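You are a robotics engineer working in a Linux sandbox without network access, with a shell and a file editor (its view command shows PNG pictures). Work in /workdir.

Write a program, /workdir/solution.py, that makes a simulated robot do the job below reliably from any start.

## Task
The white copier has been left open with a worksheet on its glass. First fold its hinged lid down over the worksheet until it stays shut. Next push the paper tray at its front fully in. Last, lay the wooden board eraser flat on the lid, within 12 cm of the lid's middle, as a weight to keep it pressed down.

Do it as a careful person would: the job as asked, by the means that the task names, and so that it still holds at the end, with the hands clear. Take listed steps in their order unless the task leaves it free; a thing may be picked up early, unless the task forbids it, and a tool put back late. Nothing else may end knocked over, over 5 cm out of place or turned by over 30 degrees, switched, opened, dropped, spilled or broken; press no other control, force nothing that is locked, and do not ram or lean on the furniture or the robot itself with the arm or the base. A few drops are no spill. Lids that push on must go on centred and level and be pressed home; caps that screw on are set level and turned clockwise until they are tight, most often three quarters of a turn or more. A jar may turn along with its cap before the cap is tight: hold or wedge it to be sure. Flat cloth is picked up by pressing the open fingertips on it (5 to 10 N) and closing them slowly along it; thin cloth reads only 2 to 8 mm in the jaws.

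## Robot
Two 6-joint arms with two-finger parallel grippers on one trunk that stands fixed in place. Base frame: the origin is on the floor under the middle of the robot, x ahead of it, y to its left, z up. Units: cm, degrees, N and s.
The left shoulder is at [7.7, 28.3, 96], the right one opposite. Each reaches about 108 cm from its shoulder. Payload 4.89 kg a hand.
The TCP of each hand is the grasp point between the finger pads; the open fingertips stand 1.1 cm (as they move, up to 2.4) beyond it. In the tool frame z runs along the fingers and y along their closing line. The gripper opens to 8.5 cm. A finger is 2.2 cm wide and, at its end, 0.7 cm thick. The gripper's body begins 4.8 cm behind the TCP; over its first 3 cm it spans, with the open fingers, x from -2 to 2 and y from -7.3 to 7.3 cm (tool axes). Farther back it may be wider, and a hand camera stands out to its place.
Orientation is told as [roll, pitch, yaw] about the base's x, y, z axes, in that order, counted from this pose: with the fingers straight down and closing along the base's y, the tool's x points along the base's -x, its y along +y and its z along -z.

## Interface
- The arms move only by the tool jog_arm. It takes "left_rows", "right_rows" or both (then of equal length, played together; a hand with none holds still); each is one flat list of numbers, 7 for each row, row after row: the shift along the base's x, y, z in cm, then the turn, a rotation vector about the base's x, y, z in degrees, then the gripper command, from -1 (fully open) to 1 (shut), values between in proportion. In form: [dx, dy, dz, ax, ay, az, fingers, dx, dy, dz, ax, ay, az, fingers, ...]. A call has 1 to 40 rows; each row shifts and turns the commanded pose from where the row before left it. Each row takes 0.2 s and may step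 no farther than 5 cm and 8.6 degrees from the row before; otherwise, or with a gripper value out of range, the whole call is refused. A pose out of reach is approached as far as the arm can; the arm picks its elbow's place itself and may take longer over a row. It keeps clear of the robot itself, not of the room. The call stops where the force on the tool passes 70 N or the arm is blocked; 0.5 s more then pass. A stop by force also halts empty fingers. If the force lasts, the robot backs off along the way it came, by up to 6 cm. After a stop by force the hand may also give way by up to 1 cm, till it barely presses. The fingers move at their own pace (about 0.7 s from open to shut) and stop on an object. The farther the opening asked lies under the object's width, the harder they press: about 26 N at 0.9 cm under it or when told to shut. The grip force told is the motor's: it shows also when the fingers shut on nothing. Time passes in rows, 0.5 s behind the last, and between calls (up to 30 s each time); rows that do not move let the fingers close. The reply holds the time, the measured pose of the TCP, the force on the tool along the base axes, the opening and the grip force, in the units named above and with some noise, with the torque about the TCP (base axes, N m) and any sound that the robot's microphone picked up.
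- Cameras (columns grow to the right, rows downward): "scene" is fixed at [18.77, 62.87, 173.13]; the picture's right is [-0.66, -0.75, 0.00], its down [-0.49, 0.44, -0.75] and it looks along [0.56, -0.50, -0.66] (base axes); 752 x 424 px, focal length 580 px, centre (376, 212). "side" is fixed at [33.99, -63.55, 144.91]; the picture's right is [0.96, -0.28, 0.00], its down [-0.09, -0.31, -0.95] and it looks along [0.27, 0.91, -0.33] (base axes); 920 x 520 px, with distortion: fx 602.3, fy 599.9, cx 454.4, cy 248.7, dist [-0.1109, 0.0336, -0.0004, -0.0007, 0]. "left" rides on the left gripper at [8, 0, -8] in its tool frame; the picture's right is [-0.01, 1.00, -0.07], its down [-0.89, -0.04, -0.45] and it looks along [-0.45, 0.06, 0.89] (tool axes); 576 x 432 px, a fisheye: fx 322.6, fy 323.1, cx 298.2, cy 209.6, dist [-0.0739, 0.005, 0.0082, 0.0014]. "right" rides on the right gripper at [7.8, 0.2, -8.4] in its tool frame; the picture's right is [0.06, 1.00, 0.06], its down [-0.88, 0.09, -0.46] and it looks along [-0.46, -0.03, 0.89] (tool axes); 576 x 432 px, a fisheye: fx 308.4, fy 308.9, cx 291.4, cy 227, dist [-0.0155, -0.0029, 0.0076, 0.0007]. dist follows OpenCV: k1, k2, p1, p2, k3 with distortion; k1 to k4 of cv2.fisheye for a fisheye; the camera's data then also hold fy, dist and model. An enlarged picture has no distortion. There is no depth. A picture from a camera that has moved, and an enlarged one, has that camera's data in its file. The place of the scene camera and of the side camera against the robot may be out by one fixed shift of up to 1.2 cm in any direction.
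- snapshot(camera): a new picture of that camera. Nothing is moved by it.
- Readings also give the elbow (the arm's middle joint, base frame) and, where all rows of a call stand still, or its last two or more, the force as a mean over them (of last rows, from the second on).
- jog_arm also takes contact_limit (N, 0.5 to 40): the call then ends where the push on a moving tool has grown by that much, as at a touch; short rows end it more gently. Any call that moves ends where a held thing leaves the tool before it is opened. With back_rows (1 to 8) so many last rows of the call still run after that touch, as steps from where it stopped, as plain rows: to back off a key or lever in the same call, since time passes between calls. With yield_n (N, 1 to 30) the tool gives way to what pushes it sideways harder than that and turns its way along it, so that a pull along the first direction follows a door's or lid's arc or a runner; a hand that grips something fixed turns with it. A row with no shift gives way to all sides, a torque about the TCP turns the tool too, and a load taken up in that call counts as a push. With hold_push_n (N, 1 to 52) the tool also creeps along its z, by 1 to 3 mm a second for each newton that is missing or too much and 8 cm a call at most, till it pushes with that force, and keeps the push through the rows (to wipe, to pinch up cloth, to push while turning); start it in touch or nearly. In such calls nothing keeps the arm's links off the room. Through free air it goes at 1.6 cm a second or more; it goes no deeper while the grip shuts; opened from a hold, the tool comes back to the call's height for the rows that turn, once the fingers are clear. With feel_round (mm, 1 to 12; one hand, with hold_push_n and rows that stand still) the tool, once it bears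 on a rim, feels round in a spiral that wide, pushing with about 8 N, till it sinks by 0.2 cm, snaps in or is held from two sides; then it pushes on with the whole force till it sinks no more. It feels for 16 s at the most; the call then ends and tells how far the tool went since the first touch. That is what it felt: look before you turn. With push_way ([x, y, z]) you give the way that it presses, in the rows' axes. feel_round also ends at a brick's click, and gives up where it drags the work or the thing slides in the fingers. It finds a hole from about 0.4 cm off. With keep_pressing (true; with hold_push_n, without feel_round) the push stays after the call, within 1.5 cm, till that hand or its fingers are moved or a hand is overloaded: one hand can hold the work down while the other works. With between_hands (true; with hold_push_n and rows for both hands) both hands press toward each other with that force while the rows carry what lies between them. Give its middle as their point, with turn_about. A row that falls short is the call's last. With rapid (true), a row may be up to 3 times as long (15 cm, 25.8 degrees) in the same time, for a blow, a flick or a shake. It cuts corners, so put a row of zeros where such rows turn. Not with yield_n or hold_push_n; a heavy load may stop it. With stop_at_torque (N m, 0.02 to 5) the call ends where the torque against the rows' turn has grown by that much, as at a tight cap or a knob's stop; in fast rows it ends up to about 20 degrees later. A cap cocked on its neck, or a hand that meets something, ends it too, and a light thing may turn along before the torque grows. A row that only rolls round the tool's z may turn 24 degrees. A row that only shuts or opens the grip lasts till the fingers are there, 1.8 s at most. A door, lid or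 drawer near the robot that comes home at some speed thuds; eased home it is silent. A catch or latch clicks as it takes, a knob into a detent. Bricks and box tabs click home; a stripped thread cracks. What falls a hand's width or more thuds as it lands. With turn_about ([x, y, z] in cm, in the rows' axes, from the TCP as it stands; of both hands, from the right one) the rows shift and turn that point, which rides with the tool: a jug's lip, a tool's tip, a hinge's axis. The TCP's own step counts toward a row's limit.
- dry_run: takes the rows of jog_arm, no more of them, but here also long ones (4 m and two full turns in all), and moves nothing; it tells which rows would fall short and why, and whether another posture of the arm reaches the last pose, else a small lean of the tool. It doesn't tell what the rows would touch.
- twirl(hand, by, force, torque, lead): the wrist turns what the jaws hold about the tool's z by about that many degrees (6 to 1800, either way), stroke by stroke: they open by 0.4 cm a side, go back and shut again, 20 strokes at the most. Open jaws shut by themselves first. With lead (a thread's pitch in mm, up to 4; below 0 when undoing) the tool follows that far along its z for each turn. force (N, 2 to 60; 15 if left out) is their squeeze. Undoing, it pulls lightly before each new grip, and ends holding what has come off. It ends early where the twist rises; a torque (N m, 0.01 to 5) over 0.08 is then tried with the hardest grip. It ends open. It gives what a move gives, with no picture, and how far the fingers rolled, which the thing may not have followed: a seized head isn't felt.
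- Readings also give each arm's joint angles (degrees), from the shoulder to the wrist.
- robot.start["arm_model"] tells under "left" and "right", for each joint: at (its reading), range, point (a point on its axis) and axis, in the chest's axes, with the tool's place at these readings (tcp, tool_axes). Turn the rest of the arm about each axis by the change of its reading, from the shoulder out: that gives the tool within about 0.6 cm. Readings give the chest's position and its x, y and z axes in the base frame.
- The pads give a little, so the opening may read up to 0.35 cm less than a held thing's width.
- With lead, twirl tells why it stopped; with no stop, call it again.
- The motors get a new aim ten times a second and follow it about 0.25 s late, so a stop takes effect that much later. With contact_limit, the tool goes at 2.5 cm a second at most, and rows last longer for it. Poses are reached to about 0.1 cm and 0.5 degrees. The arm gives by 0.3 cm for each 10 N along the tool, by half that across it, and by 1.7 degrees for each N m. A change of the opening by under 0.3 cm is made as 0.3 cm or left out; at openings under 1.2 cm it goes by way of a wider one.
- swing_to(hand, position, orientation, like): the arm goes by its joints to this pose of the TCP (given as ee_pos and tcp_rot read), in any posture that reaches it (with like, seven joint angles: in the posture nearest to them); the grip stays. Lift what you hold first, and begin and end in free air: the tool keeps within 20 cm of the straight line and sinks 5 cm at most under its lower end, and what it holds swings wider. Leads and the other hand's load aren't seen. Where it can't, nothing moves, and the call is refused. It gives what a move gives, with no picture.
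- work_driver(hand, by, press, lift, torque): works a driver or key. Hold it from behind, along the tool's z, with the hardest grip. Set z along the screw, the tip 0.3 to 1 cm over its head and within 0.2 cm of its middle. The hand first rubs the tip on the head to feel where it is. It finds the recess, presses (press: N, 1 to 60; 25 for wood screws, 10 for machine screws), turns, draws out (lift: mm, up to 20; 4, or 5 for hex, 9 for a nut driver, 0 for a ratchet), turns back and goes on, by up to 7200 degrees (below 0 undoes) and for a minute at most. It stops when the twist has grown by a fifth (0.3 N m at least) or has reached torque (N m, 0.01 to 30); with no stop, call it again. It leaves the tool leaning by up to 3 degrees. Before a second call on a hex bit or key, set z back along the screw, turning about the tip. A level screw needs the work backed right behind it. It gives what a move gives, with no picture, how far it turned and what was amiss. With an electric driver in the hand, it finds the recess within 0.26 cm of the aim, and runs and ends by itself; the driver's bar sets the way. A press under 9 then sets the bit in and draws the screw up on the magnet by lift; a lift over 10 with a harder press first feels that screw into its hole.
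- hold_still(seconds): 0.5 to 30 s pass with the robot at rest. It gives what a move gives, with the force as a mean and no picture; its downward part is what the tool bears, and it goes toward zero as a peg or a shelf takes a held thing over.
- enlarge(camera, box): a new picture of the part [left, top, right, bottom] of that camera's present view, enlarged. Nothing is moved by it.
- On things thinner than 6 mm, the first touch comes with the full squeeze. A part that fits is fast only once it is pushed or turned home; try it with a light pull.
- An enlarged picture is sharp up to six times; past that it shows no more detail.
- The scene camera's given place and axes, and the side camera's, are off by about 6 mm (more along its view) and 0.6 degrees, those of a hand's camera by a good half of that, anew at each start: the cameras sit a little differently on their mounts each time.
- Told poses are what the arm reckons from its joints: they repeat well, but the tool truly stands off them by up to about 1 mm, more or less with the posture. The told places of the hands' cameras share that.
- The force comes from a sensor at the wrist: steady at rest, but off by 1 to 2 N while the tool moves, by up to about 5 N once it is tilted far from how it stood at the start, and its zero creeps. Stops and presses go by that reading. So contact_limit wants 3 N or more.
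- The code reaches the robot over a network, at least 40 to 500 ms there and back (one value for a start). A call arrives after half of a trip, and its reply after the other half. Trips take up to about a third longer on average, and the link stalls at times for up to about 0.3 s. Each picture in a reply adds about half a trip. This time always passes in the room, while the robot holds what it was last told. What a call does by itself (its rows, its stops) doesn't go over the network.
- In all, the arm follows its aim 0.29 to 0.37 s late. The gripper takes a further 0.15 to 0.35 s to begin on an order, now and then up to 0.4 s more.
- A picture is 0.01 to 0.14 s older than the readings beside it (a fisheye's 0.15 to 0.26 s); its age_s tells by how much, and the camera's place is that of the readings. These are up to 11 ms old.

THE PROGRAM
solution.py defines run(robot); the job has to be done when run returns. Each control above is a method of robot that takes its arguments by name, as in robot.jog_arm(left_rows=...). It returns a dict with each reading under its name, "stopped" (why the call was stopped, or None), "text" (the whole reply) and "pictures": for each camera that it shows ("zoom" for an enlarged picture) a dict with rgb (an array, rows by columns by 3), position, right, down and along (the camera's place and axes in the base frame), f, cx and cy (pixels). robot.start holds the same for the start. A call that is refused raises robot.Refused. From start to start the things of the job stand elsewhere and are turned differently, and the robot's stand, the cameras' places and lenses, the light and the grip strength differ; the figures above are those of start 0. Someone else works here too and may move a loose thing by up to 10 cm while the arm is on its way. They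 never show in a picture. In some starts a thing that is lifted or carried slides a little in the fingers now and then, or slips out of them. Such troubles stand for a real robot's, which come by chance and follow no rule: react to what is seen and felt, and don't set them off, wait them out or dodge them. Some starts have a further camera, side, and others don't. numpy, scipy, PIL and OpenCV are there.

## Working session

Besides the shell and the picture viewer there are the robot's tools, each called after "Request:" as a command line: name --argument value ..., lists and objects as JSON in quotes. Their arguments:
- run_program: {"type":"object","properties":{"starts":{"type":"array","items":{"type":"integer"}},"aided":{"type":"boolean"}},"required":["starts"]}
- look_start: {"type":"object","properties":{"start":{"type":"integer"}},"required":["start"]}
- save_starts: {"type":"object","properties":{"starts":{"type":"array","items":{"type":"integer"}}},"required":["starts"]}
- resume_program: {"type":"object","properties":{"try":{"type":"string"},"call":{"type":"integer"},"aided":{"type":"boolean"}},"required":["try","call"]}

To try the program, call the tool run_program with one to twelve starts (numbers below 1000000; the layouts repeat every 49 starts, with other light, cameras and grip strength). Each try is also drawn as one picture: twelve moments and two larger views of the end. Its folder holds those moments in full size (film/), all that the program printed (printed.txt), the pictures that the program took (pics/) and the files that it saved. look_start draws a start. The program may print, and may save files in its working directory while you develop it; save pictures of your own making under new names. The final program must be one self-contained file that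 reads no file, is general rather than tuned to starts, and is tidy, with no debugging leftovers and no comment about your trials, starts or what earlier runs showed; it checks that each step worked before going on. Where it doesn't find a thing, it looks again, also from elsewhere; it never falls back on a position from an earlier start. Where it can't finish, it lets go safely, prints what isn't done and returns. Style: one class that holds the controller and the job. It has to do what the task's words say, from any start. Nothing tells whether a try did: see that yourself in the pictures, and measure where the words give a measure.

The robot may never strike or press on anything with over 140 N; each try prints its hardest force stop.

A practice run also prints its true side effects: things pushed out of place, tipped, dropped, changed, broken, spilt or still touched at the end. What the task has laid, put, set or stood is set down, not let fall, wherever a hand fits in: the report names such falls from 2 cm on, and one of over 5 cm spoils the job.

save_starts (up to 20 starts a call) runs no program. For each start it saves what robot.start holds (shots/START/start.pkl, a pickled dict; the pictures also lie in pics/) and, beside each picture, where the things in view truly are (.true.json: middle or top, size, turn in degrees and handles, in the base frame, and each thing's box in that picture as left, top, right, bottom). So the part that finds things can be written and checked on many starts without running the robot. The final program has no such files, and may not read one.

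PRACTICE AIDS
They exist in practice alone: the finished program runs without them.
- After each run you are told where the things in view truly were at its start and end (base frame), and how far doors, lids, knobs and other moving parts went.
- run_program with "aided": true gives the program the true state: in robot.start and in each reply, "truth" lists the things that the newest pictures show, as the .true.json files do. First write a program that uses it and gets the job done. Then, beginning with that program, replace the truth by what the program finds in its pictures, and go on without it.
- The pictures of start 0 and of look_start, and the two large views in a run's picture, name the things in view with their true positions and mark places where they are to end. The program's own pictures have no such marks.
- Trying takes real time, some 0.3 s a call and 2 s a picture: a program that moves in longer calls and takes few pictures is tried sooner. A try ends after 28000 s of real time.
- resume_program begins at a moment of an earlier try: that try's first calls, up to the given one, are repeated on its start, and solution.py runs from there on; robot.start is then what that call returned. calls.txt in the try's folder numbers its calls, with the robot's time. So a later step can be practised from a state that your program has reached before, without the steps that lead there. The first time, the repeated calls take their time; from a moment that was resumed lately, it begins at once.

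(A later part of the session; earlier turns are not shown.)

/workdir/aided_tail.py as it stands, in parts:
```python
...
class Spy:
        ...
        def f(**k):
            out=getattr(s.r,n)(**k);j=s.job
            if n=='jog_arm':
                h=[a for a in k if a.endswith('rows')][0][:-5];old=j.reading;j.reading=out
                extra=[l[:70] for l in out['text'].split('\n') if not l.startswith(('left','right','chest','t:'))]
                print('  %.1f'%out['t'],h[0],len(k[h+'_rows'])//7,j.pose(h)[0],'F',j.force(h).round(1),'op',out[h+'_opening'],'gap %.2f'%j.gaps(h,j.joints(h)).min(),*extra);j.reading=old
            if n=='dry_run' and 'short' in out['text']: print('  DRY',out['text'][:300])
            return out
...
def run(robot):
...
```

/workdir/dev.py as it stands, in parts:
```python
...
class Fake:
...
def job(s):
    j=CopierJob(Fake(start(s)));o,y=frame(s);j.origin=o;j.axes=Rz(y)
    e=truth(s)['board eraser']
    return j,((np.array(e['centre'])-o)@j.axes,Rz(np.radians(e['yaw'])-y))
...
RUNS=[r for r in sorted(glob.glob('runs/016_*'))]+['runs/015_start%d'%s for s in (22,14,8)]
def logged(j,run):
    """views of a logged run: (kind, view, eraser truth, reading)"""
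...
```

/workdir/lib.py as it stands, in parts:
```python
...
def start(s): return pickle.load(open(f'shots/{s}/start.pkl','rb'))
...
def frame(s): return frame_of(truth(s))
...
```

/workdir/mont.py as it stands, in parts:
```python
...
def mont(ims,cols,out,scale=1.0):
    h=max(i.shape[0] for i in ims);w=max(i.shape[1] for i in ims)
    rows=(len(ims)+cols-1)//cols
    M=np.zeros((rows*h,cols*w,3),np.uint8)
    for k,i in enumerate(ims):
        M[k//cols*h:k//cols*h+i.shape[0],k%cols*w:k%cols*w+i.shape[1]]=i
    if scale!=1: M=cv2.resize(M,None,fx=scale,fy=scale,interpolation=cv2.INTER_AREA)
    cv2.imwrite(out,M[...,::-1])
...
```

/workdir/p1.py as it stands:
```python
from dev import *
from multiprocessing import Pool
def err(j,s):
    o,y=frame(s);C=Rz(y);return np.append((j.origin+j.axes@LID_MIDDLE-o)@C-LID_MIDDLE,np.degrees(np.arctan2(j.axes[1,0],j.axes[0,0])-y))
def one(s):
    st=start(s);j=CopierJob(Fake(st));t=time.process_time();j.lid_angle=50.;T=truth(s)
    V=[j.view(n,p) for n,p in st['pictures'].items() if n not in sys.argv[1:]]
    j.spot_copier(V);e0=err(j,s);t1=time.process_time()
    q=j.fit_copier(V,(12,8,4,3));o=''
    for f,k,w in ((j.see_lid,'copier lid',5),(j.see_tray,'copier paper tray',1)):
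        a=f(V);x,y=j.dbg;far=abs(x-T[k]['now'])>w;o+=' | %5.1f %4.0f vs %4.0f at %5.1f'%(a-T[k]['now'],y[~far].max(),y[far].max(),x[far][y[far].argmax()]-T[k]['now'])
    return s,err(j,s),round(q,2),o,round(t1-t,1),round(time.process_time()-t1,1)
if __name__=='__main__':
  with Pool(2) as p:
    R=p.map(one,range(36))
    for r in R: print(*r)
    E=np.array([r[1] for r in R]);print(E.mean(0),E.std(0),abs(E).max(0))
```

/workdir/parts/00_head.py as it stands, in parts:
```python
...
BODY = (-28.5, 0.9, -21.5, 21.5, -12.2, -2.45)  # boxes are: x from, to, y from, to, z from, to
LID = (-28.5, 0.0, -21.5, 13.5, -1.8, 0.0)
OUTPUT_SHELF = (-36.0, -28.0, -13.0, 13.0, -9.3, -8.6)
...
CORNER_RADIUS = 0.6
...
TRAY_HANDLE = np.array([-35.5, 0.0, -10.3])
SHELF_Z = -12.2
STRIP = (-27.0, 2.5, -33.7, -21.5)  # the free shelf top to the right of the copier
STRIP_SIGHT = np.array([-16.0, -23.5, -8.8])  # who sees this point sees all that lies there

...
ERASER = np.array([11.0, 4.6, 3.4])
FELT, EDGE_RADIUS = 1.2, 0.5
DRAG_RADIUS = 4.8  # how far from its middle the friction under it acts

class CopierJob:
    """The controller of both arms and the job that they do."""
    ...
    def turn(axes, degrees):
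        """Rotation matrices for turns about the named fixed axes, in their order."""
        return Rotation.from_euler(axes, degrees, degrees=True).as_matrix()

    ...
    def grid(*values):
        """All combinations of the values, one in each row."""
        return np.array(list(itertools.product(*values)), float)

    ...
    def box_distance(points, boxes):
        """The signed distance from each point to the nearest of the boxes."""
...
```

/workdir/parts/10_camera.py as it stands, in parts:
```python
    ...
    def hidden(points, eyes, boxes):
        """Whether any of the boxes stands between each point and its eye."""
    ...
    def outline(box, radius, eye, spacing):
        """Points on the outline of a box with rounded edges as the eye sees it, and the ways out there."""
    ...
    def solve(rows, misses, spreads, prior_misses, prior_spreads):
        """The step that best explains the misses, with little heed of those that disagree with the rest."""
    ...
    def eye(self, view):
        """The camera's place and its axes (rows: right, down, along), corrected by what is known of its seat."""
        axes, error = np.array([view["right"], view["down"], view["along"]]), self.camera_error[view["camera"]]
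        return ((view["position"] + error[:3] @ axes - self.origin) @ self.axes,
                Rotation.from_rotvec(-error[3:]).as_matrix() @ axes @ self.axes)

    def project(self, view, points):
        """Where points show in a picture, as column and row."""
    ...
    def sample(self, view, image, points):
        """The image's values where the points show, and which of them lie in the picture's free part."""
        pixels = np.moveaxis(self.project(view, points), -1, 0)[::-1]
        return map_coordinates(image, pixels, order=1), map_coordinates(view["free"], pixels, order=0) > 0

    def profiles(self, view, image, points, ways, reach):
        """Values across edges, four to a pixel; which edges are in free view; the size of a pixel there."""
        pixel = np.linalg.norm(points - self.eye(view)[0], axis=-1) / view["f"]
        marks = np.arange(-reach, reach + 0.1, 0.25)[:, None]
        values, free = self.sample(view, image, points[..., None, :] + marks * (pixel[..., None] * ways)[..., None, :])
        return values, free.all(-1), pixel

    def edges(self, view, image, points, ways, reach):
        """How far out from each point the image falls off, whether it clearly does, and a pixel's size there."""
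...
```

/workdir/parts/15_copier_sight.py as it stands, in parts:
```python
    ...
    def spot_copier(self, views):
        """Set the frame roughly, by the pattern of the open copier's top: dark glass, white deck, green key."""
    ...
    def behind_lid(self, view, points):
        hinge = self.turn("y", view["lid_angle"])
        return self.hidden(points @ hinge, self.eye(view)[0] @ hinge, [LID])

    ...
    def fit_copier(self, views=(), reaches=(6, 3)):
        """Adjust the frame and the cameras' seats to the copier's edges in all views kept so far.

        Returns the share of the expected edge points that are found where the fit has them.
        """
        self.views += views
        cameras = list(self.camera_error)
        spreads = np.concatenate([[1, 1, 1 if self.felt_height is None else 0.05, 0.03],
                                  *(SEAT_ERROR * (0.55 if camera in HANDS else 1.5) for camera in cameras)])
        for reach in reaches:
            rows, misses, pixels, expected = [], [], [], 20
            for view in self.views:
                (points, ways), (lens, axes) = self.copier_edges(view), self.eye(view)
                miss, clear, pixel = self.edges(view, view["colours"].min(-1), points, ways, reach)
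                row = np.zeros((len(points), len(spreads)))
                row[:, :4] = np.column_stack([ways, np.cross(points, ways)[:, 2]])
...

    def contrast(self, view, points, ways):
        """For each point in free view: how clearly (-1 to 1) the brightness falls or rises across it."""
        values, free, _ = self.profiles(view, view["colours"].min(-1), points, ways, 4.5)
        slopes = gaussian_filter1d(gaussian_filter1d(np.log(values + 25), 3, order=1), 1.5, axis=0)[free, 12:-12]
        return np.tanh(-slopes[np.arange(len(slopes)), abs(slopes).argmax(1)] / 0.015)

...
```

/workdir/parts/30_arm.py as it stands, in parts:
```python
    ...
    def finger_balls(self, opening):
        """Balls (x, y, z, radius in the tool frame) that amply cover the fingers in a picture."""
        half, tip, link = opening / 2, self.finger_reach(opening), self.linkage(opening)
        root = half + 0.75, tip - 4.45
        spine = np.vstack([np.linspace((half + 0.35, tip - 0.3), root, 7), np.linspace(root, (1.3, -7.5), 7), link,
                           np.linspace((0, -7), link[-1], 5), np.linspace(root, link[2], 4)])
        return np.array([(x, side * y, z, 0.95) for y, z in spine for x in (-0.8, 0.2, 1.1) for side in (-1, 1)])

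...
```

View /workdir/v/a.png

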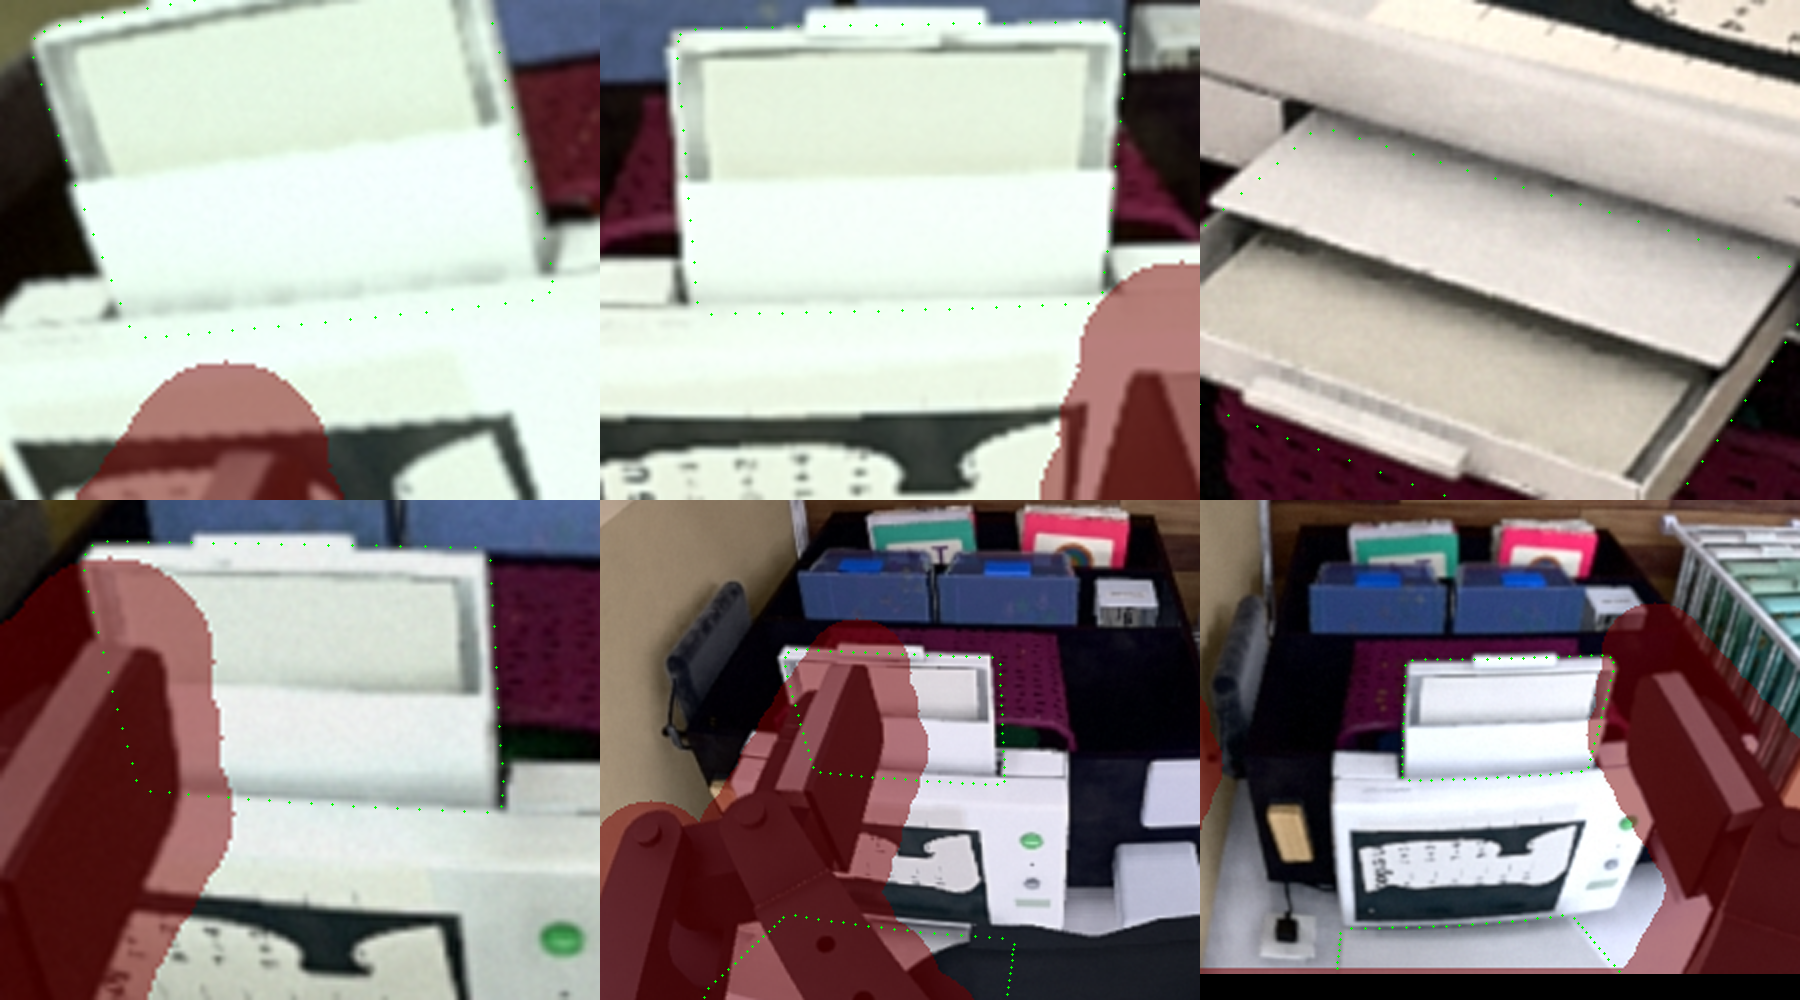

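```bash
cd /workdir && python - <<'E'
p='parts/15_copier_sight.py';s=open(p).read()
s=s[:s.index("    def contrast")]+'''    def balanced(self, view):
        """The picture's colours as shares of the copier's white."""
        spots = np.vstack([self.grid(range(-26, 0, 4), range(-20, 21, 4), [-1]),
                           self.grid(range(-26, 0, 2), BODY[2:3], (-2, -4, -6))])
        columns, rows = self.project(view, spots)[self.sample(view, view["free"], spots)[1]].T.astype(int)
        colours = view["colours"][rows, columns] if len(rows) > 8 else view["colours"][::9, ::9].reshape(-1, 3)
        pale = colours.min(1)
        return view["colours"] / np.maximum(colours[pale >= np.percentile(pale, 75)].mean(0), 30)

    def see_lid(self, views):
        """The angle at which the open lid's outline shows best, with nothing dark inside it."""
        angles = np.arange(12, 84, 1.5)
        scores, face = np.zeros(len(angles)), self.grid(range(-27, -4, 2), range(-20, 13, 3), [-1])
        for view in views:
            pale = self.balanced(view).min(-1)
            for index, hinge in enumerate(self.turn("y", angles[:, None])):
                rim, out = self.outline(LID, CORNER_RADIUS, self.eye(view)[0] @ hinge, 1.0)
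                values, free, _ = self.profiles(view, pale, rim @ hinge.T, out @ hinge.T, 4.5)
                slopes = gaussian_filter1d(gaussian_filter1d(np.log(values + 0.1), 3, order=1), 1.5, axis=0)
                scores[index] += (np.tanh(abs(slopes[free & (rim[:, 0] < -10), 12:-12]).max(1) / 0.012) - 0.4).sum()
                values, free = self.sample(view, pale, face @ hinge.T)
                scores[index] -= (free & (values < 0.3)).sum()
        self.dbg = angles, np.array(scores)
        return angles[scores.argmax()]

    def see_tray(self, views):
        """How far out the tray stands: as far as it is white along the way of its handle."""
        slides = np.arange(0, 24, 0.2)
        points = TRAY_HANDLE - self.grid(slides, range(-3, 4), [0]).reshape(len(slides), -1, 3)
        votes = np.zeros(len(slides))
        for view in views:
            values, free = self.sample(view, self.balanced(view).min(-1), points)
            free &= ~self.hidden(points, self.eye(view)[0], np.array([BODY, OUTPUT_SHELF]) + (-0.5, 0.5) * 3)
            votes += (np.clip(6 * (values - 0.55), -1, 1) * (free & ~self.behind_lid(view, points))).sum(1)
        self.dbg = slides, np.cumsum(votes)
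        return slides[np.cumsum(votes).argmax()]

'''
s=s.replace("[[1, 1, 1 if self.felt_height is None else 0.05, 0.03]","[[3, 3, 3 if self.felt_height is None else 0.05, 0.1]")
open(p,'w').write(s)
p='parts/30_arm.py';s=open(p).read().replace("z, 0.95) for y, z in spine for x in (-0.8, 0.2, 1.1)","z, 0.8) for y, z in spine for x in (-0.8, 0.1, 0.95)");open(p,'w').write(s)
p='parts/00_head.py';s=open(p).read().replace("FELT, EDGE_RADIUS = 1.2, 0.5","WOOD, EDGE_RADIUS = (-5.5, 5.5, -2.3, 2.3, -0.5, 1.7), 0.5");open(p,'w').write(s)
E
cat > parts/20_eraser_sight.py <<'E'
    # ---------------------------------------------------------------- seeing the eraser

    def warmth(self, view):
        """An image in which wood is bright, and both the black shelf and the white copier are dark."""
        red, _, blue = np.moveaxis(cv2.GaussianBlur(self.balanced(view), (0, 0), 0.6), -1, 0)
        return 255 * (red - blue) / (red + 0.25)

    def spot_eraser(self, views):
        """The likeliest poses of the eraser on the shelf and on the lid."""
        floor = self.grid(np.arange(-38, 12, 0.4), np.arange(-44, 54, 0.4), [0]).reshape(125, -1, 3)
        patch = self.grid(range(-19, 20), range(-19, 20), [0]).reshape(39, 39, 3) * 0.4
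        images, guesses = [self.warmth(view) for view in views], []
        for support in (SHELF, LID):
            top, plane, found = floor + (support[5] + ERASER[2]) * Z, 0, []
            for view, image in zip(views, images):
                lens = self.eye(view)[0]
                values, free = self.sample(view, image, top)
                behind = top + (top - lens) * (ERASER[2] + 0.1) / (lens[2] - top[..., 2:])
                free &= ~self.hidden(top, lens, [BODY, LID]) & (self.box_distance(behind, [support]) < 0)
                plane = plane + np.float32(np.clip(values / 60, 0, 1) - 0.5) * free
            for heading in self.turn("z", np.arange(0, 180, 5)[:, None]):
                beyond = self.box_distance(patch @ heading, [WOOD])
                pattern = np.float32(beyond < 0) - np.float32(0.6) * ((beyond > 0) & (beyond < 1.5))
                _, score, _, (column, row) = cv2.minMaxLoc(cv2.matchTemplate(plane, pattern, cv2.TM_CCORR))
                found.append((score, top[row + 19, column + 19] - ERASER[2] / 2 * Z, heading))
            guesses.append(max(found, key=lambda option: option[0])[1:])
        return guesses

    def fit_eraser(self, views, eraser, spreads=LYING, reaches=(1.2, 0.8, 0.4, 0.2)):
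        """Adjust a pose of the eraser to the outline of its wood.

        Returns the pose, the share of the outline in view that agrees with it, and its backing: how
        many points hold it in the direction in which it is least certain.
        """
        (middle, axes), moved = eraser, np.zeros(6)
        images = [self.warmth(view) for view in views]
        for reach in reaches:
            rows, misses, pixels, expected = [], [], [], 2
            for view, image in zip(views, images):
                lens = self.eye(view)[0]
                points, ways = (part @ axes.T for part in self.outline(WOOD, EDGE_RADIUS, (lens - middle) @ axes, 0.5))
                span = int(reach * view["f"] / np.linalg.norm(lens - middle)) + 2
                miss, clear, pixel = self.edges(view, image, middle + points, ways, span)
                beside = middle + points + 0.3 * ways
                shown = ~self.hidden(beside, lens, [BODY, LID])
                values, free, _ = self.profiles(view, image, middle + points, ways, span + 3)
                expected += (shown & free & (clear | (values[:, -1] < 40))).sum()
                rows.append(np.hstack([ways, np.cross(points, ways)])[clear & shown])
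                misses.append(miss[clear & shown])
                pixels.append(pixel[clear & shown])
            rows, misses, pixels = map(np.concatenate, (rows, misses, pixels))
            step = self.solve(rows, misses, np.hypot(pixels, 0.12), -moved, spreads)
            middle, axes, moved = middle + step[:3], Rotation.from_rotvec(step[3:]).as_matrix() @ axes, moved + step
        agreeing = rows[abs(misses - rows @ step) < pixels + 0.15, :3] @ axes[:, :2]
        return (middle, axes), len(agreeing) / expected, np.linalg.eigvalsh(agreeing.T @ agreeing)[0]

E
python - <<'E'
p='parts/00_head.py';s=open(p).read()
s=s.replace("SHELF_Z = -12.2\n","SHELF_Z = -12.2\nSHELF = (-27.0, 2.5, -33.7, 45.0, -14.0, SHELF_Z)\n").replace("DRAG_RADIUS = 4.8","LYING = np.array([3, 3, 0.05, 0.002, 0.002, 0.6])  # how free its pose is as it lies, in cm and radians\nDRAG_RADIUS = 4.8")
open(p,'w').write(s)
E
cat > p3.py <<'E'
from p1 import *
def eerr(j,E,t,C):
    a=j.axes@E[1];return np.append((j.origin+j.axes@E[0]-t['centre'])@C,(np.degrees(np.arctan2(a[1,0],a[0,0]))-t['yaw']+90)%180-90)
def one(run):
    s=int(run.split('start')[1]);st=start(s);j=CopierJob(Fake(st));j.lid_angle=50.;C=Rz(frame(s)[1])
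    V=[j.view(n,p) for n,p in st['pictures'].items() if n!='side'];j.spot_copier(V);j.fit_copier(V,(12,8,4,3));out=[f'== {s} {err(j,s)}']
    L,j.felt_height=logged(j,run);L=[l for l in L if l[1]['camera']!='side']
    for k in('lid','tray','look'):
        V=[l[1] for l in L if l[0]==k];q=j.fit_copier(V);out[0]+=f' {k} {q:.2f} {err(j,s)}'
        if k=='tray': out[0]+=' T%.1f'%j.see_tray(V)
    groups=[('look',V,[l[2] for l in L if l[0]=='look'][0])]+[(l[0],[l[1]],l[2]) for l in L if l[0] in('see','held')]
    for k,V,t in groups:
        if k=='held':
            g=((t['centre']-j.origin)@j.axes+(.5,.5,-.5),j.axes.T@j.turn('z',t['yaw'])@j.turn('y',10));F=[j.fit_eraser(V,g,np.array([1,1,1,.2,.2,.2]))]
            out.append(f"  held {eerr(j,F[0][0],t,C)} {F[0][1]:.2f} {F[0][2]:.1f} tilt {np.degrees(np.arccos(F[0][0][1][2,2])):.0f}/{t['tilt']}");continue
        F=sorted([j.fit_eraser(V,g) for g in j.spot_eraser(V)],key=lambda f:-f[1]*(f[2]+1))
        out.append(f'  {k} {eerr(j,F[0][0],t,C)} '+' '.join('%.2f %.1f'%f[1:] for f in F))
    return '\n'.join(out)
if __name__=='__main__':
  with Pool(2) as p:
    for o in p.imap(one,RUNS): print(o)
E
OMP_NUM_THREADS=1 python p1.py side; OMP_NUM_THREADS=1 python p3.py
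```

```text
0 [ 0.09 -0.15 -0.49  0.09] 0.76  |  -0.5   59 vs   17 at   5.5 |   0.0  740 vs  690 at   1.0 2.5 0.4
1 [-0.14 -0.    0.21  0.17] 0.84  |   0.0   54 vs   22 at -15.0 |   0.0  885 vs  784 at   1.2 2.5 0.4
2 [ 0.5   0.08 -0.05  0.12] 0.8  |  -0.5   57 vs   16 at -14.0 |   0.1  819 vs  768 at   1.1 2.4 0.4
3 [-0.06 -0.27  0.01  0.17] 0.85  |  -0.5   67 vs    5 at  -6.5 |   0.0  831 vs  720 at  -1.2 2.5 0.5
4 [-0.02 -0.24 -0.18  0.08] 0.88  |  -0.5   62 vs   11 at -11.0 |  -0.0  681 vs  593 at  -1.0 2.6 0.5
5 [ 0.25 -0.59  0.14  0.13] 0.84  |  -0.2   46 vs    3 at   7.3 |   0.1  822 vs  725 at  -1.1 2.5 0.5
6 [ 0.07  0.11 -0.3   0.41] 0.86  |  -0.5   39 vs    3 at  -6.5 |   0.0 1086 vs 1005 at   1.0 2.5 0.4
7 [ 0.08  0.07 -0.14  0.07] 0.88  |   0.2   46 vs   17 at -17.8 |   0.0  674 vs  610 at   1.0 2.4 0.4
8 [-0.15 -0.34  0.26 -0.1 ] 0.83  |  -0.5   45 vs   42 at -17.0 |   0.2  912 vs  839 at   1.2 2.5 0.5
9 [-0.46 -0.39  0.3  -0.09] 0.82  |   0.2   49 vs   12 at -14.8 |  -0.1 1055 vs 1019 at   2.3 2.6 0.4
10 [-0.09 -0.08  0.41  0.06] 0.86  |  -0.2   64 vs   -3 at   7.3 |   0.0  738 vs  650 at   1.0 2.6 0.5
11 [-0.02  0.05  0.07  0.18] 0.85  |  -0.5   59 vs   25 at  -9.5 |  12.2 1122 vs 1501 at  12.2 2.5 0.5
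12 [ 0.1  -0.09 -0.12  0.13] 0.89  |   0.4   52 vs   38 at  -7.1 |  -0.0 1082 vs 1004 at   1.2 2.5 0.4
13 [ 0.25 -0.05  0.1   0.02] 0.81  |  -1.2   54 vs    3 at  -5.7 |  -0.1  847 vs  753 at   1.1 2.4 0.4
14 [ 0.07 -0.31  0.14 -0.04] 0.86  |  -0.5   52 vs   21 at -14.0 |   0.0  881 vs  843 at   1.2 2.4 0.4
15 [ 0.01 -0.19 -0.04  0.35] 0.86  |  -0.5   61 vs   30 at  -6.5 |   0.1 1059 vs  982 at   1.1 2.5 0.5
16 [-0.23  0.17  0.16  0.06] 0.87  |  -0.3   76 vs   46 at -15.3 |  -0.0  802 vs  709 at  -1.0 2.6 0.5
17 [-0.09  0.08 -0.5   0.26] 0.82  |  -0.4   45 vs   18 at  -9.4 |  -0.1  798 vs  709 at   1.1 2.5 0.5
18 [ 0.15  0.12 -0.21  0.36] 0.8  |  -0.8   20 vs    6 at -12.8 |   0.1  847 vs  756 at   1.1 2.5 0.4
19 [ 0.1  -0.18 -0.29 -0.06] 0.87  |  -0.2   51 vs   50 at -18.2 |  -0.1  798 vs  710 at   1.1 2.4 0.4
20 [-0.04 -0.46  0.17 -0.12] 0.86  |   0.1   38 vs   12 at -20.9 |   0.0  792 vs  713 at   1.0 2.4 0.4
21 [-0.03  0.16 -0.12  0.27] 0.89  |   0.4   52 vs   21 at  -5.6 |   0.0  956 vs  873 at   1.2 2.4 0.4
22 [ 0.11  0.07 -0.83  0.25] 0.84  |   0.4  118 vs   -7 at  25.9 |   0.0  755 vs  666 at   1.0 2.5 0.4
23 [0.37 0.18 0.05 0.07] 0.87  |   0.6   68 vs   20 at -17.4 |  -0.1  791 vs  696 at   1.2 2.4 0.4
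24 [-0.32 -0.39 -0.46 -0.26] 0.83  |   0.2   60 vs   16 at -11.8 |   0.0 1000 vs  928 at   1.0 2.5 0.4
25 [ 0.41  0.04 -0.21  0.24] 0.77  |  -0.6  100 vs   24 at  -6.6 |   0.1 1030 vs  969 at   1.1 2.5 0.4
26 [ 0.4  -0.39  0.25  0.25] 0.86  |   0.2   64 vs   20 at  -5.8 |   0.1 1115 vs 1034 at   1.1 2.4 0.4
27 [ 0.09  0.02 -0.3   0.35] 0.89  |   0.7   45 vs    2 at   5.2 |   0.2 1077 vs 1019 at   1.0 2.4 0.4
28 [-0.21 -0.21  0.23  0.25] 0.89  |  -0.1   47 vs   -6 at -12.1 |   0.0  937 vs  854 at   1.2 2.5 0.4
29 [0.22 0.22 0.15 0.19] 0.88  |   0.0   85 vs  -10 at  -6.0 |   0.4  844 vs  787 at   1.2 2.5 0.4
30 [0.2  0.1  0.26 0.03] 0.86  |  -0.3   61 vs   31 at  -6.3 |   0.0  872 vs  767 at  -1.2 2.5 0.4
31 [-0.06 -0.21 -0.05 -0.08] 0.86  |   0.4   54 vs  -22 at  15.4 |   0.1  786 vs  715 at   1.1 2.5 0.5
32 [ 0.17 -0.43 -0.4   0.07] 0.81  |   0.3   19 vs   10 at -23.7 |   0.1  608 vs  546 at   1.1 2.5 0.4
33 [-0.21 -0.27  0.21 -0.  ] 0.86  |   0.7  104 vs    8 at   6.7 |  -0.1 1042 vs  953 at   1.1 2.6 0.4
34 [ 0.29 -0.08 -0.59 -0.04] 0.84  |  -0.4   88 vs   18 at -15.4 |   0.0  821 vs  735 at   1.2 2.5 0.4
35 [-0.35  0.27 -0.57  0.12] 0.85  |  -3.5   26 vs   -6 at -12.5 |   0.1  843 vs  744 at   1.1 2.4 0.4
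[ 0.04 -0.1  -0.08  0.11] [0.22 0.22 0.3  0.15] [0.5  0.59 0.83 0.41]
== 0 [ 0.09 -0.15 -0.49  0.09] lid 0.69 [ 0.09  0.01 -0.07  0.08] tray 0.63 [ 0.15  0.08 -0.07  0.11] T0.4 look 0.66 [ 0.06  0.01 -0.07  0.04]
  look [-0.02  0.02 -0.03 -0.98] 0.94 67.0 0.13 0.2
  see [-0.09  0.11 -0.06 -1.95] 0.89 13.9 0.00 0.0
  see [-0.08 -0.03 -0.04 -1.46] 0.70 9.4 0.00 0.0
  held [ 0.08  0.1  -0.31  0.57] 0.95 8.2 tilt 1/1
  see [-0.03 -0.04 -0.1   0.36] 0.97 10.6 0.85 0.0
== 12 [ 0.1  -0.09 -0.12  0.13] lid 0.85 [0.08 0.07 0.1  0.16] tray 0.77 [0.06 0.06 0.1  0.16] T0.6 look 0.79 [0.03 0.06 0.09 0.06]
  look [-0.08 -0.04  0.14 -0.36] 0.81 34.5 0.31 11.0
  see [ 0.11 -0.12  0.11  0.58] 0.97 11.3 0.00 0.0
  see [ -0.     1.6    0.09 -32.33] 0.57 0.4 0.00 0.0
  see [14.23 -2.77  0.09 -6.73] 0.07 0.0 0.04 0.0
  see [-2.35 -0.5   0.1  -0.24] 0.55 0.9 0.00 0.0
  held [ 0.56  0.16 -0.49  5.04] 0.96 0.2 tilt 7/7
  see [ 0.26 -0.22 -0.03 -0.04] 0.97 1.6 0.00 0.0
== 17 [-0.09  0.08 -0.5   0.26] lid 0.77 [-0.2   0.04  0.02  0.21] tray 0.75 [-0.12  0.03  0.02  0.21] T0.0 look 0.75 [-0.01  0.1   0.01  0.15]
  look [-0.11  0.27  0.05  1.34] 0.73 19.1 0.48 7.1
  see [-0.02  0.27  0.02  1.21] 0.67 9.0 0.02 -0.0
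  see [ 0.01 -0.08  0.03 -0.28] 0.91 10.3 0.00 0.0
  held [-0.02 -0.06 -0.2   1.66] 0.89 7.5 tilt 5/1
  see [-0.01 -0.02  0.01 -0.14] 0.97 10.2 0.91 -0.0
== 2 [ 0.5   0.08 -0.05  0.12] lid 0.75 [ 0.42  0.09 -0.03  0.01] tray 0.78 [ 0.37  0.11 -0.03 -0.02] T0.0 look 0.79 [ 0.23  0.03 -0.05  0.02]
  look [-0.1   0.1  -0.04  0.32] 0.70 23.3 0.00 0.0
  see [-0.01 -0.   -0.03  0.57] 0.85 18.5 0.00 0.0
  see [ 0.07  0.    0.03 -0.02] 0.97 8.2 0.00 0.0
  held [ 0.32  0.07 -0.2  -0.27] 0.94 4.6 tilt 4/4
  see [ 0.1   0.06 -0.09 -0.  ] 0.97 8.2 0.00 0.0
== 20 [-0.04 -0.46  0.17 -0.12] lid 0.83 [-0.2  -0.28 -0.07 -0.14] tray 0.83 [-0.13 -0.29 -0.07 -0.1 ] T0.0 look 0.80 [ 0.12 -0.19 -0.05 -0.25]
  look [-0.14 -0.03 -0.03  1.14] 0.71 19.8 0.29 6.2
  see [-0.14 -0.07 -0.04  1.84] 0.71 9.6 0.00 0.0
  see [-0.11 -0.16  0.01 -0.47] 0.97 14.7 0.00 0.0
  see [-0.11 -0.1  -0.01 -0.33] 0.97 14.7 0.00 0.0
  see [ -6.24   7.24  -0.05 -65.3 ] 0.28 0.8 0.00 0.0
  see [-10.35   4.69  -0.05 -73.69] 0.43 0.0 0.00 0.0
  see [-0.05 -0.01  0.01  0.1 ] 0.97 11.9 0.00 0.0
  see [-0.09 -0.02  0.01  0.84] 0.86 13.9 0.00 0.0
  see [-8.72  6.56 -0.06 -5.27] 0.21 2.8 0.00 0.0
  see [ -9.39  -2.84  -0.05 -16.6 ] 0.22 1.1 0.00 0.0
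  see [-13.25   5.53  -0.05 -59.78] 0.46 1.9 0.00 0.0
  see [-5.84  5.53 -0.05 26.44] 0.50 0.2 0.00 0.0
  see [ 0.23 -0.06 -0.03 -1.3 ] 0.94 12.8 0.00 0.0
  held [ 0.51  0.49 -0.5  -0.09] 0.78 -0.0 tilt 10/1
  see [ 0.15 -0.04 -0.06 -0.07] 0.96 11.5 0.71 2.7
== 21 [-0.03  0.16 -0.12  0.27] lid 0.86 [ 0.05  0.03 -0.01  0.2 ] tray 0.84 [ 0.04  0.03 -0.01  0.2 ] T0.0 look 0.84 [-0.01 -0.04 -0.01  0.14]
  look [-0.05  0.04  0.01 -0.48] 0.98 28.1 0.18 -0.0
  see [-0.1   0.07  0.01 -0.25] 0.97 17.5 0.00 0.0
  see [-0.05 -0.13  0.02  0.36] 0.97 10.8 0.00 0.0
  held [-0.02  0.02 -0.24  0.82] 0.96 13.2 tilt 2/3
  see [-0.08 -0.03 -0.04  0.25] 0.97 14.9 0.00 0.0
== 22 [ 0.11  0.07 -0.83  0.25] lid 0.82 [ 0.02 -0.1   0.01  0.1 ] tray 0.85 [ 0.03 -0.06  0.01  0.12] T0.0 look 0.85 [-0.03 -0.01  0.    0.17]
  look [-0.12 -0.06  0.04  1.55] 0.92 28.9 0.30 5.2
  see [-0.07 -0.08  0.02  2.19] 0.89 14.1 0.00 0.0
  see [ 5.19  4.61 12.2   5.72] 0.34 2.0 0.75 0.0
  see [ 0.12 -0.05 -0.01 -0.29] 0.94 5.6 0.31 0.8
  see [ 0.09 -0.    0.01  0.77] 0.87 2.6 0.67 0.1
  see [ 0.12  0.1   0.01 -0.18] 0.91 6.2 0.00 0.0
  see [-0.17  0.15  0.05  0.77] 0.88 13.1 0.75 0.0
  held [ 0.07  0.09 -0.22  0.06] 0.95 11.1 tilt 1/0
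  see [-0.09  0.05 -0.03 -0.15] 0.97 13.1 0.83 -0.0
== 14 [ 0.07 -0.31  0.14 -0.04] lid 0.83 [ 0.07 -0.16  0.05  0.02] tray 0.85 [-0.02 -0.17  0.05  0.01] T0.0 look 0.85 [-0.01  0.04  0.05  0.04]
  look [-0.09  0.03  0.09 -0.61] 0.98 35.1 0.37 6.7
  see [-0.08  0.    0.07 -0.15] 0.97 16.5 0.00 0.0
  see [ 0.07  0.04  0.11 -0.4 ] 0.97 14.3 0.48 0.0
  held [-0.04  0.09 -0.13  0.04] 0.95 13.2 tilt 2/0
  see [ 0.03 -0.01  0.05  0.42] 0.97 14.2 0.50 -0.0
== 8 [-0.15 -0.34  0.26 -0.1 ] lid 0.78 [-0.29 -0.19 -0.02 -0.1 ] tray 0.78 [-0.21 -0.26 -0.02 -0.04] T0.2 look 0.79 [-0.2  -0.06 -0.02 -0.01]
  look [ 0.07  0.01 -0.03  0.11] 0.61 10.3 0.19 6.1
  see [-0.1   0.71 -0.02 -1.98] 0.87 0.0 0.00 0.0
  see [ 0.05  0.1  -0.    0.73] 0.77 5.2 0.00 0.0
  held [ 0.07 -0.03 -0.16  0.45] 0.81 10.3 tilt 3/0
  see [ 0.04 -0.03  0.01  0.15] 0.97 15.2 0.12 0.0
```

```bash
cd /workdir && cat > t.py <<'E'
from dev import *
ims=[]
def show(j,v,t=None):
    im=v['rgb'].copy();im[v['free']==0]=im[v['free']==0]//2+np.uint8([50,0,0])
    if t:
        m=(t['centre']-j.origin)@j.axes;A=j.axes.T@j.turn('z',t['yaw']);P=j.outline(WOOD,.5,(j.eye(v)[0]-m)@A,.5)[0]@A.T+m
        for u in j.project(v,P)+.5: cv2.circle(im,u.astype(int).tolist(),1,(0,255,0),-1)
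    ims.append(im)
for s,idx in ((12,(1,3,4)),(20,(3,4,8,9,12)),(17,(0,))):
    j,_=job(s);L=[l for l in logged(j,f'runs/016_start{s}')[0] if l[0] in('see','held')]
    for i in idx: show(j,L[i][1],L[i][2])
j,_=job(11)
for n in('left','right','scene'): ims.append(cv2.resize(start(11)['pictures'][n]['rgb'],(576,432)))
mont(ims,4,'v/a.png',.8)
E
python t.py
```

```text
(no output)
```

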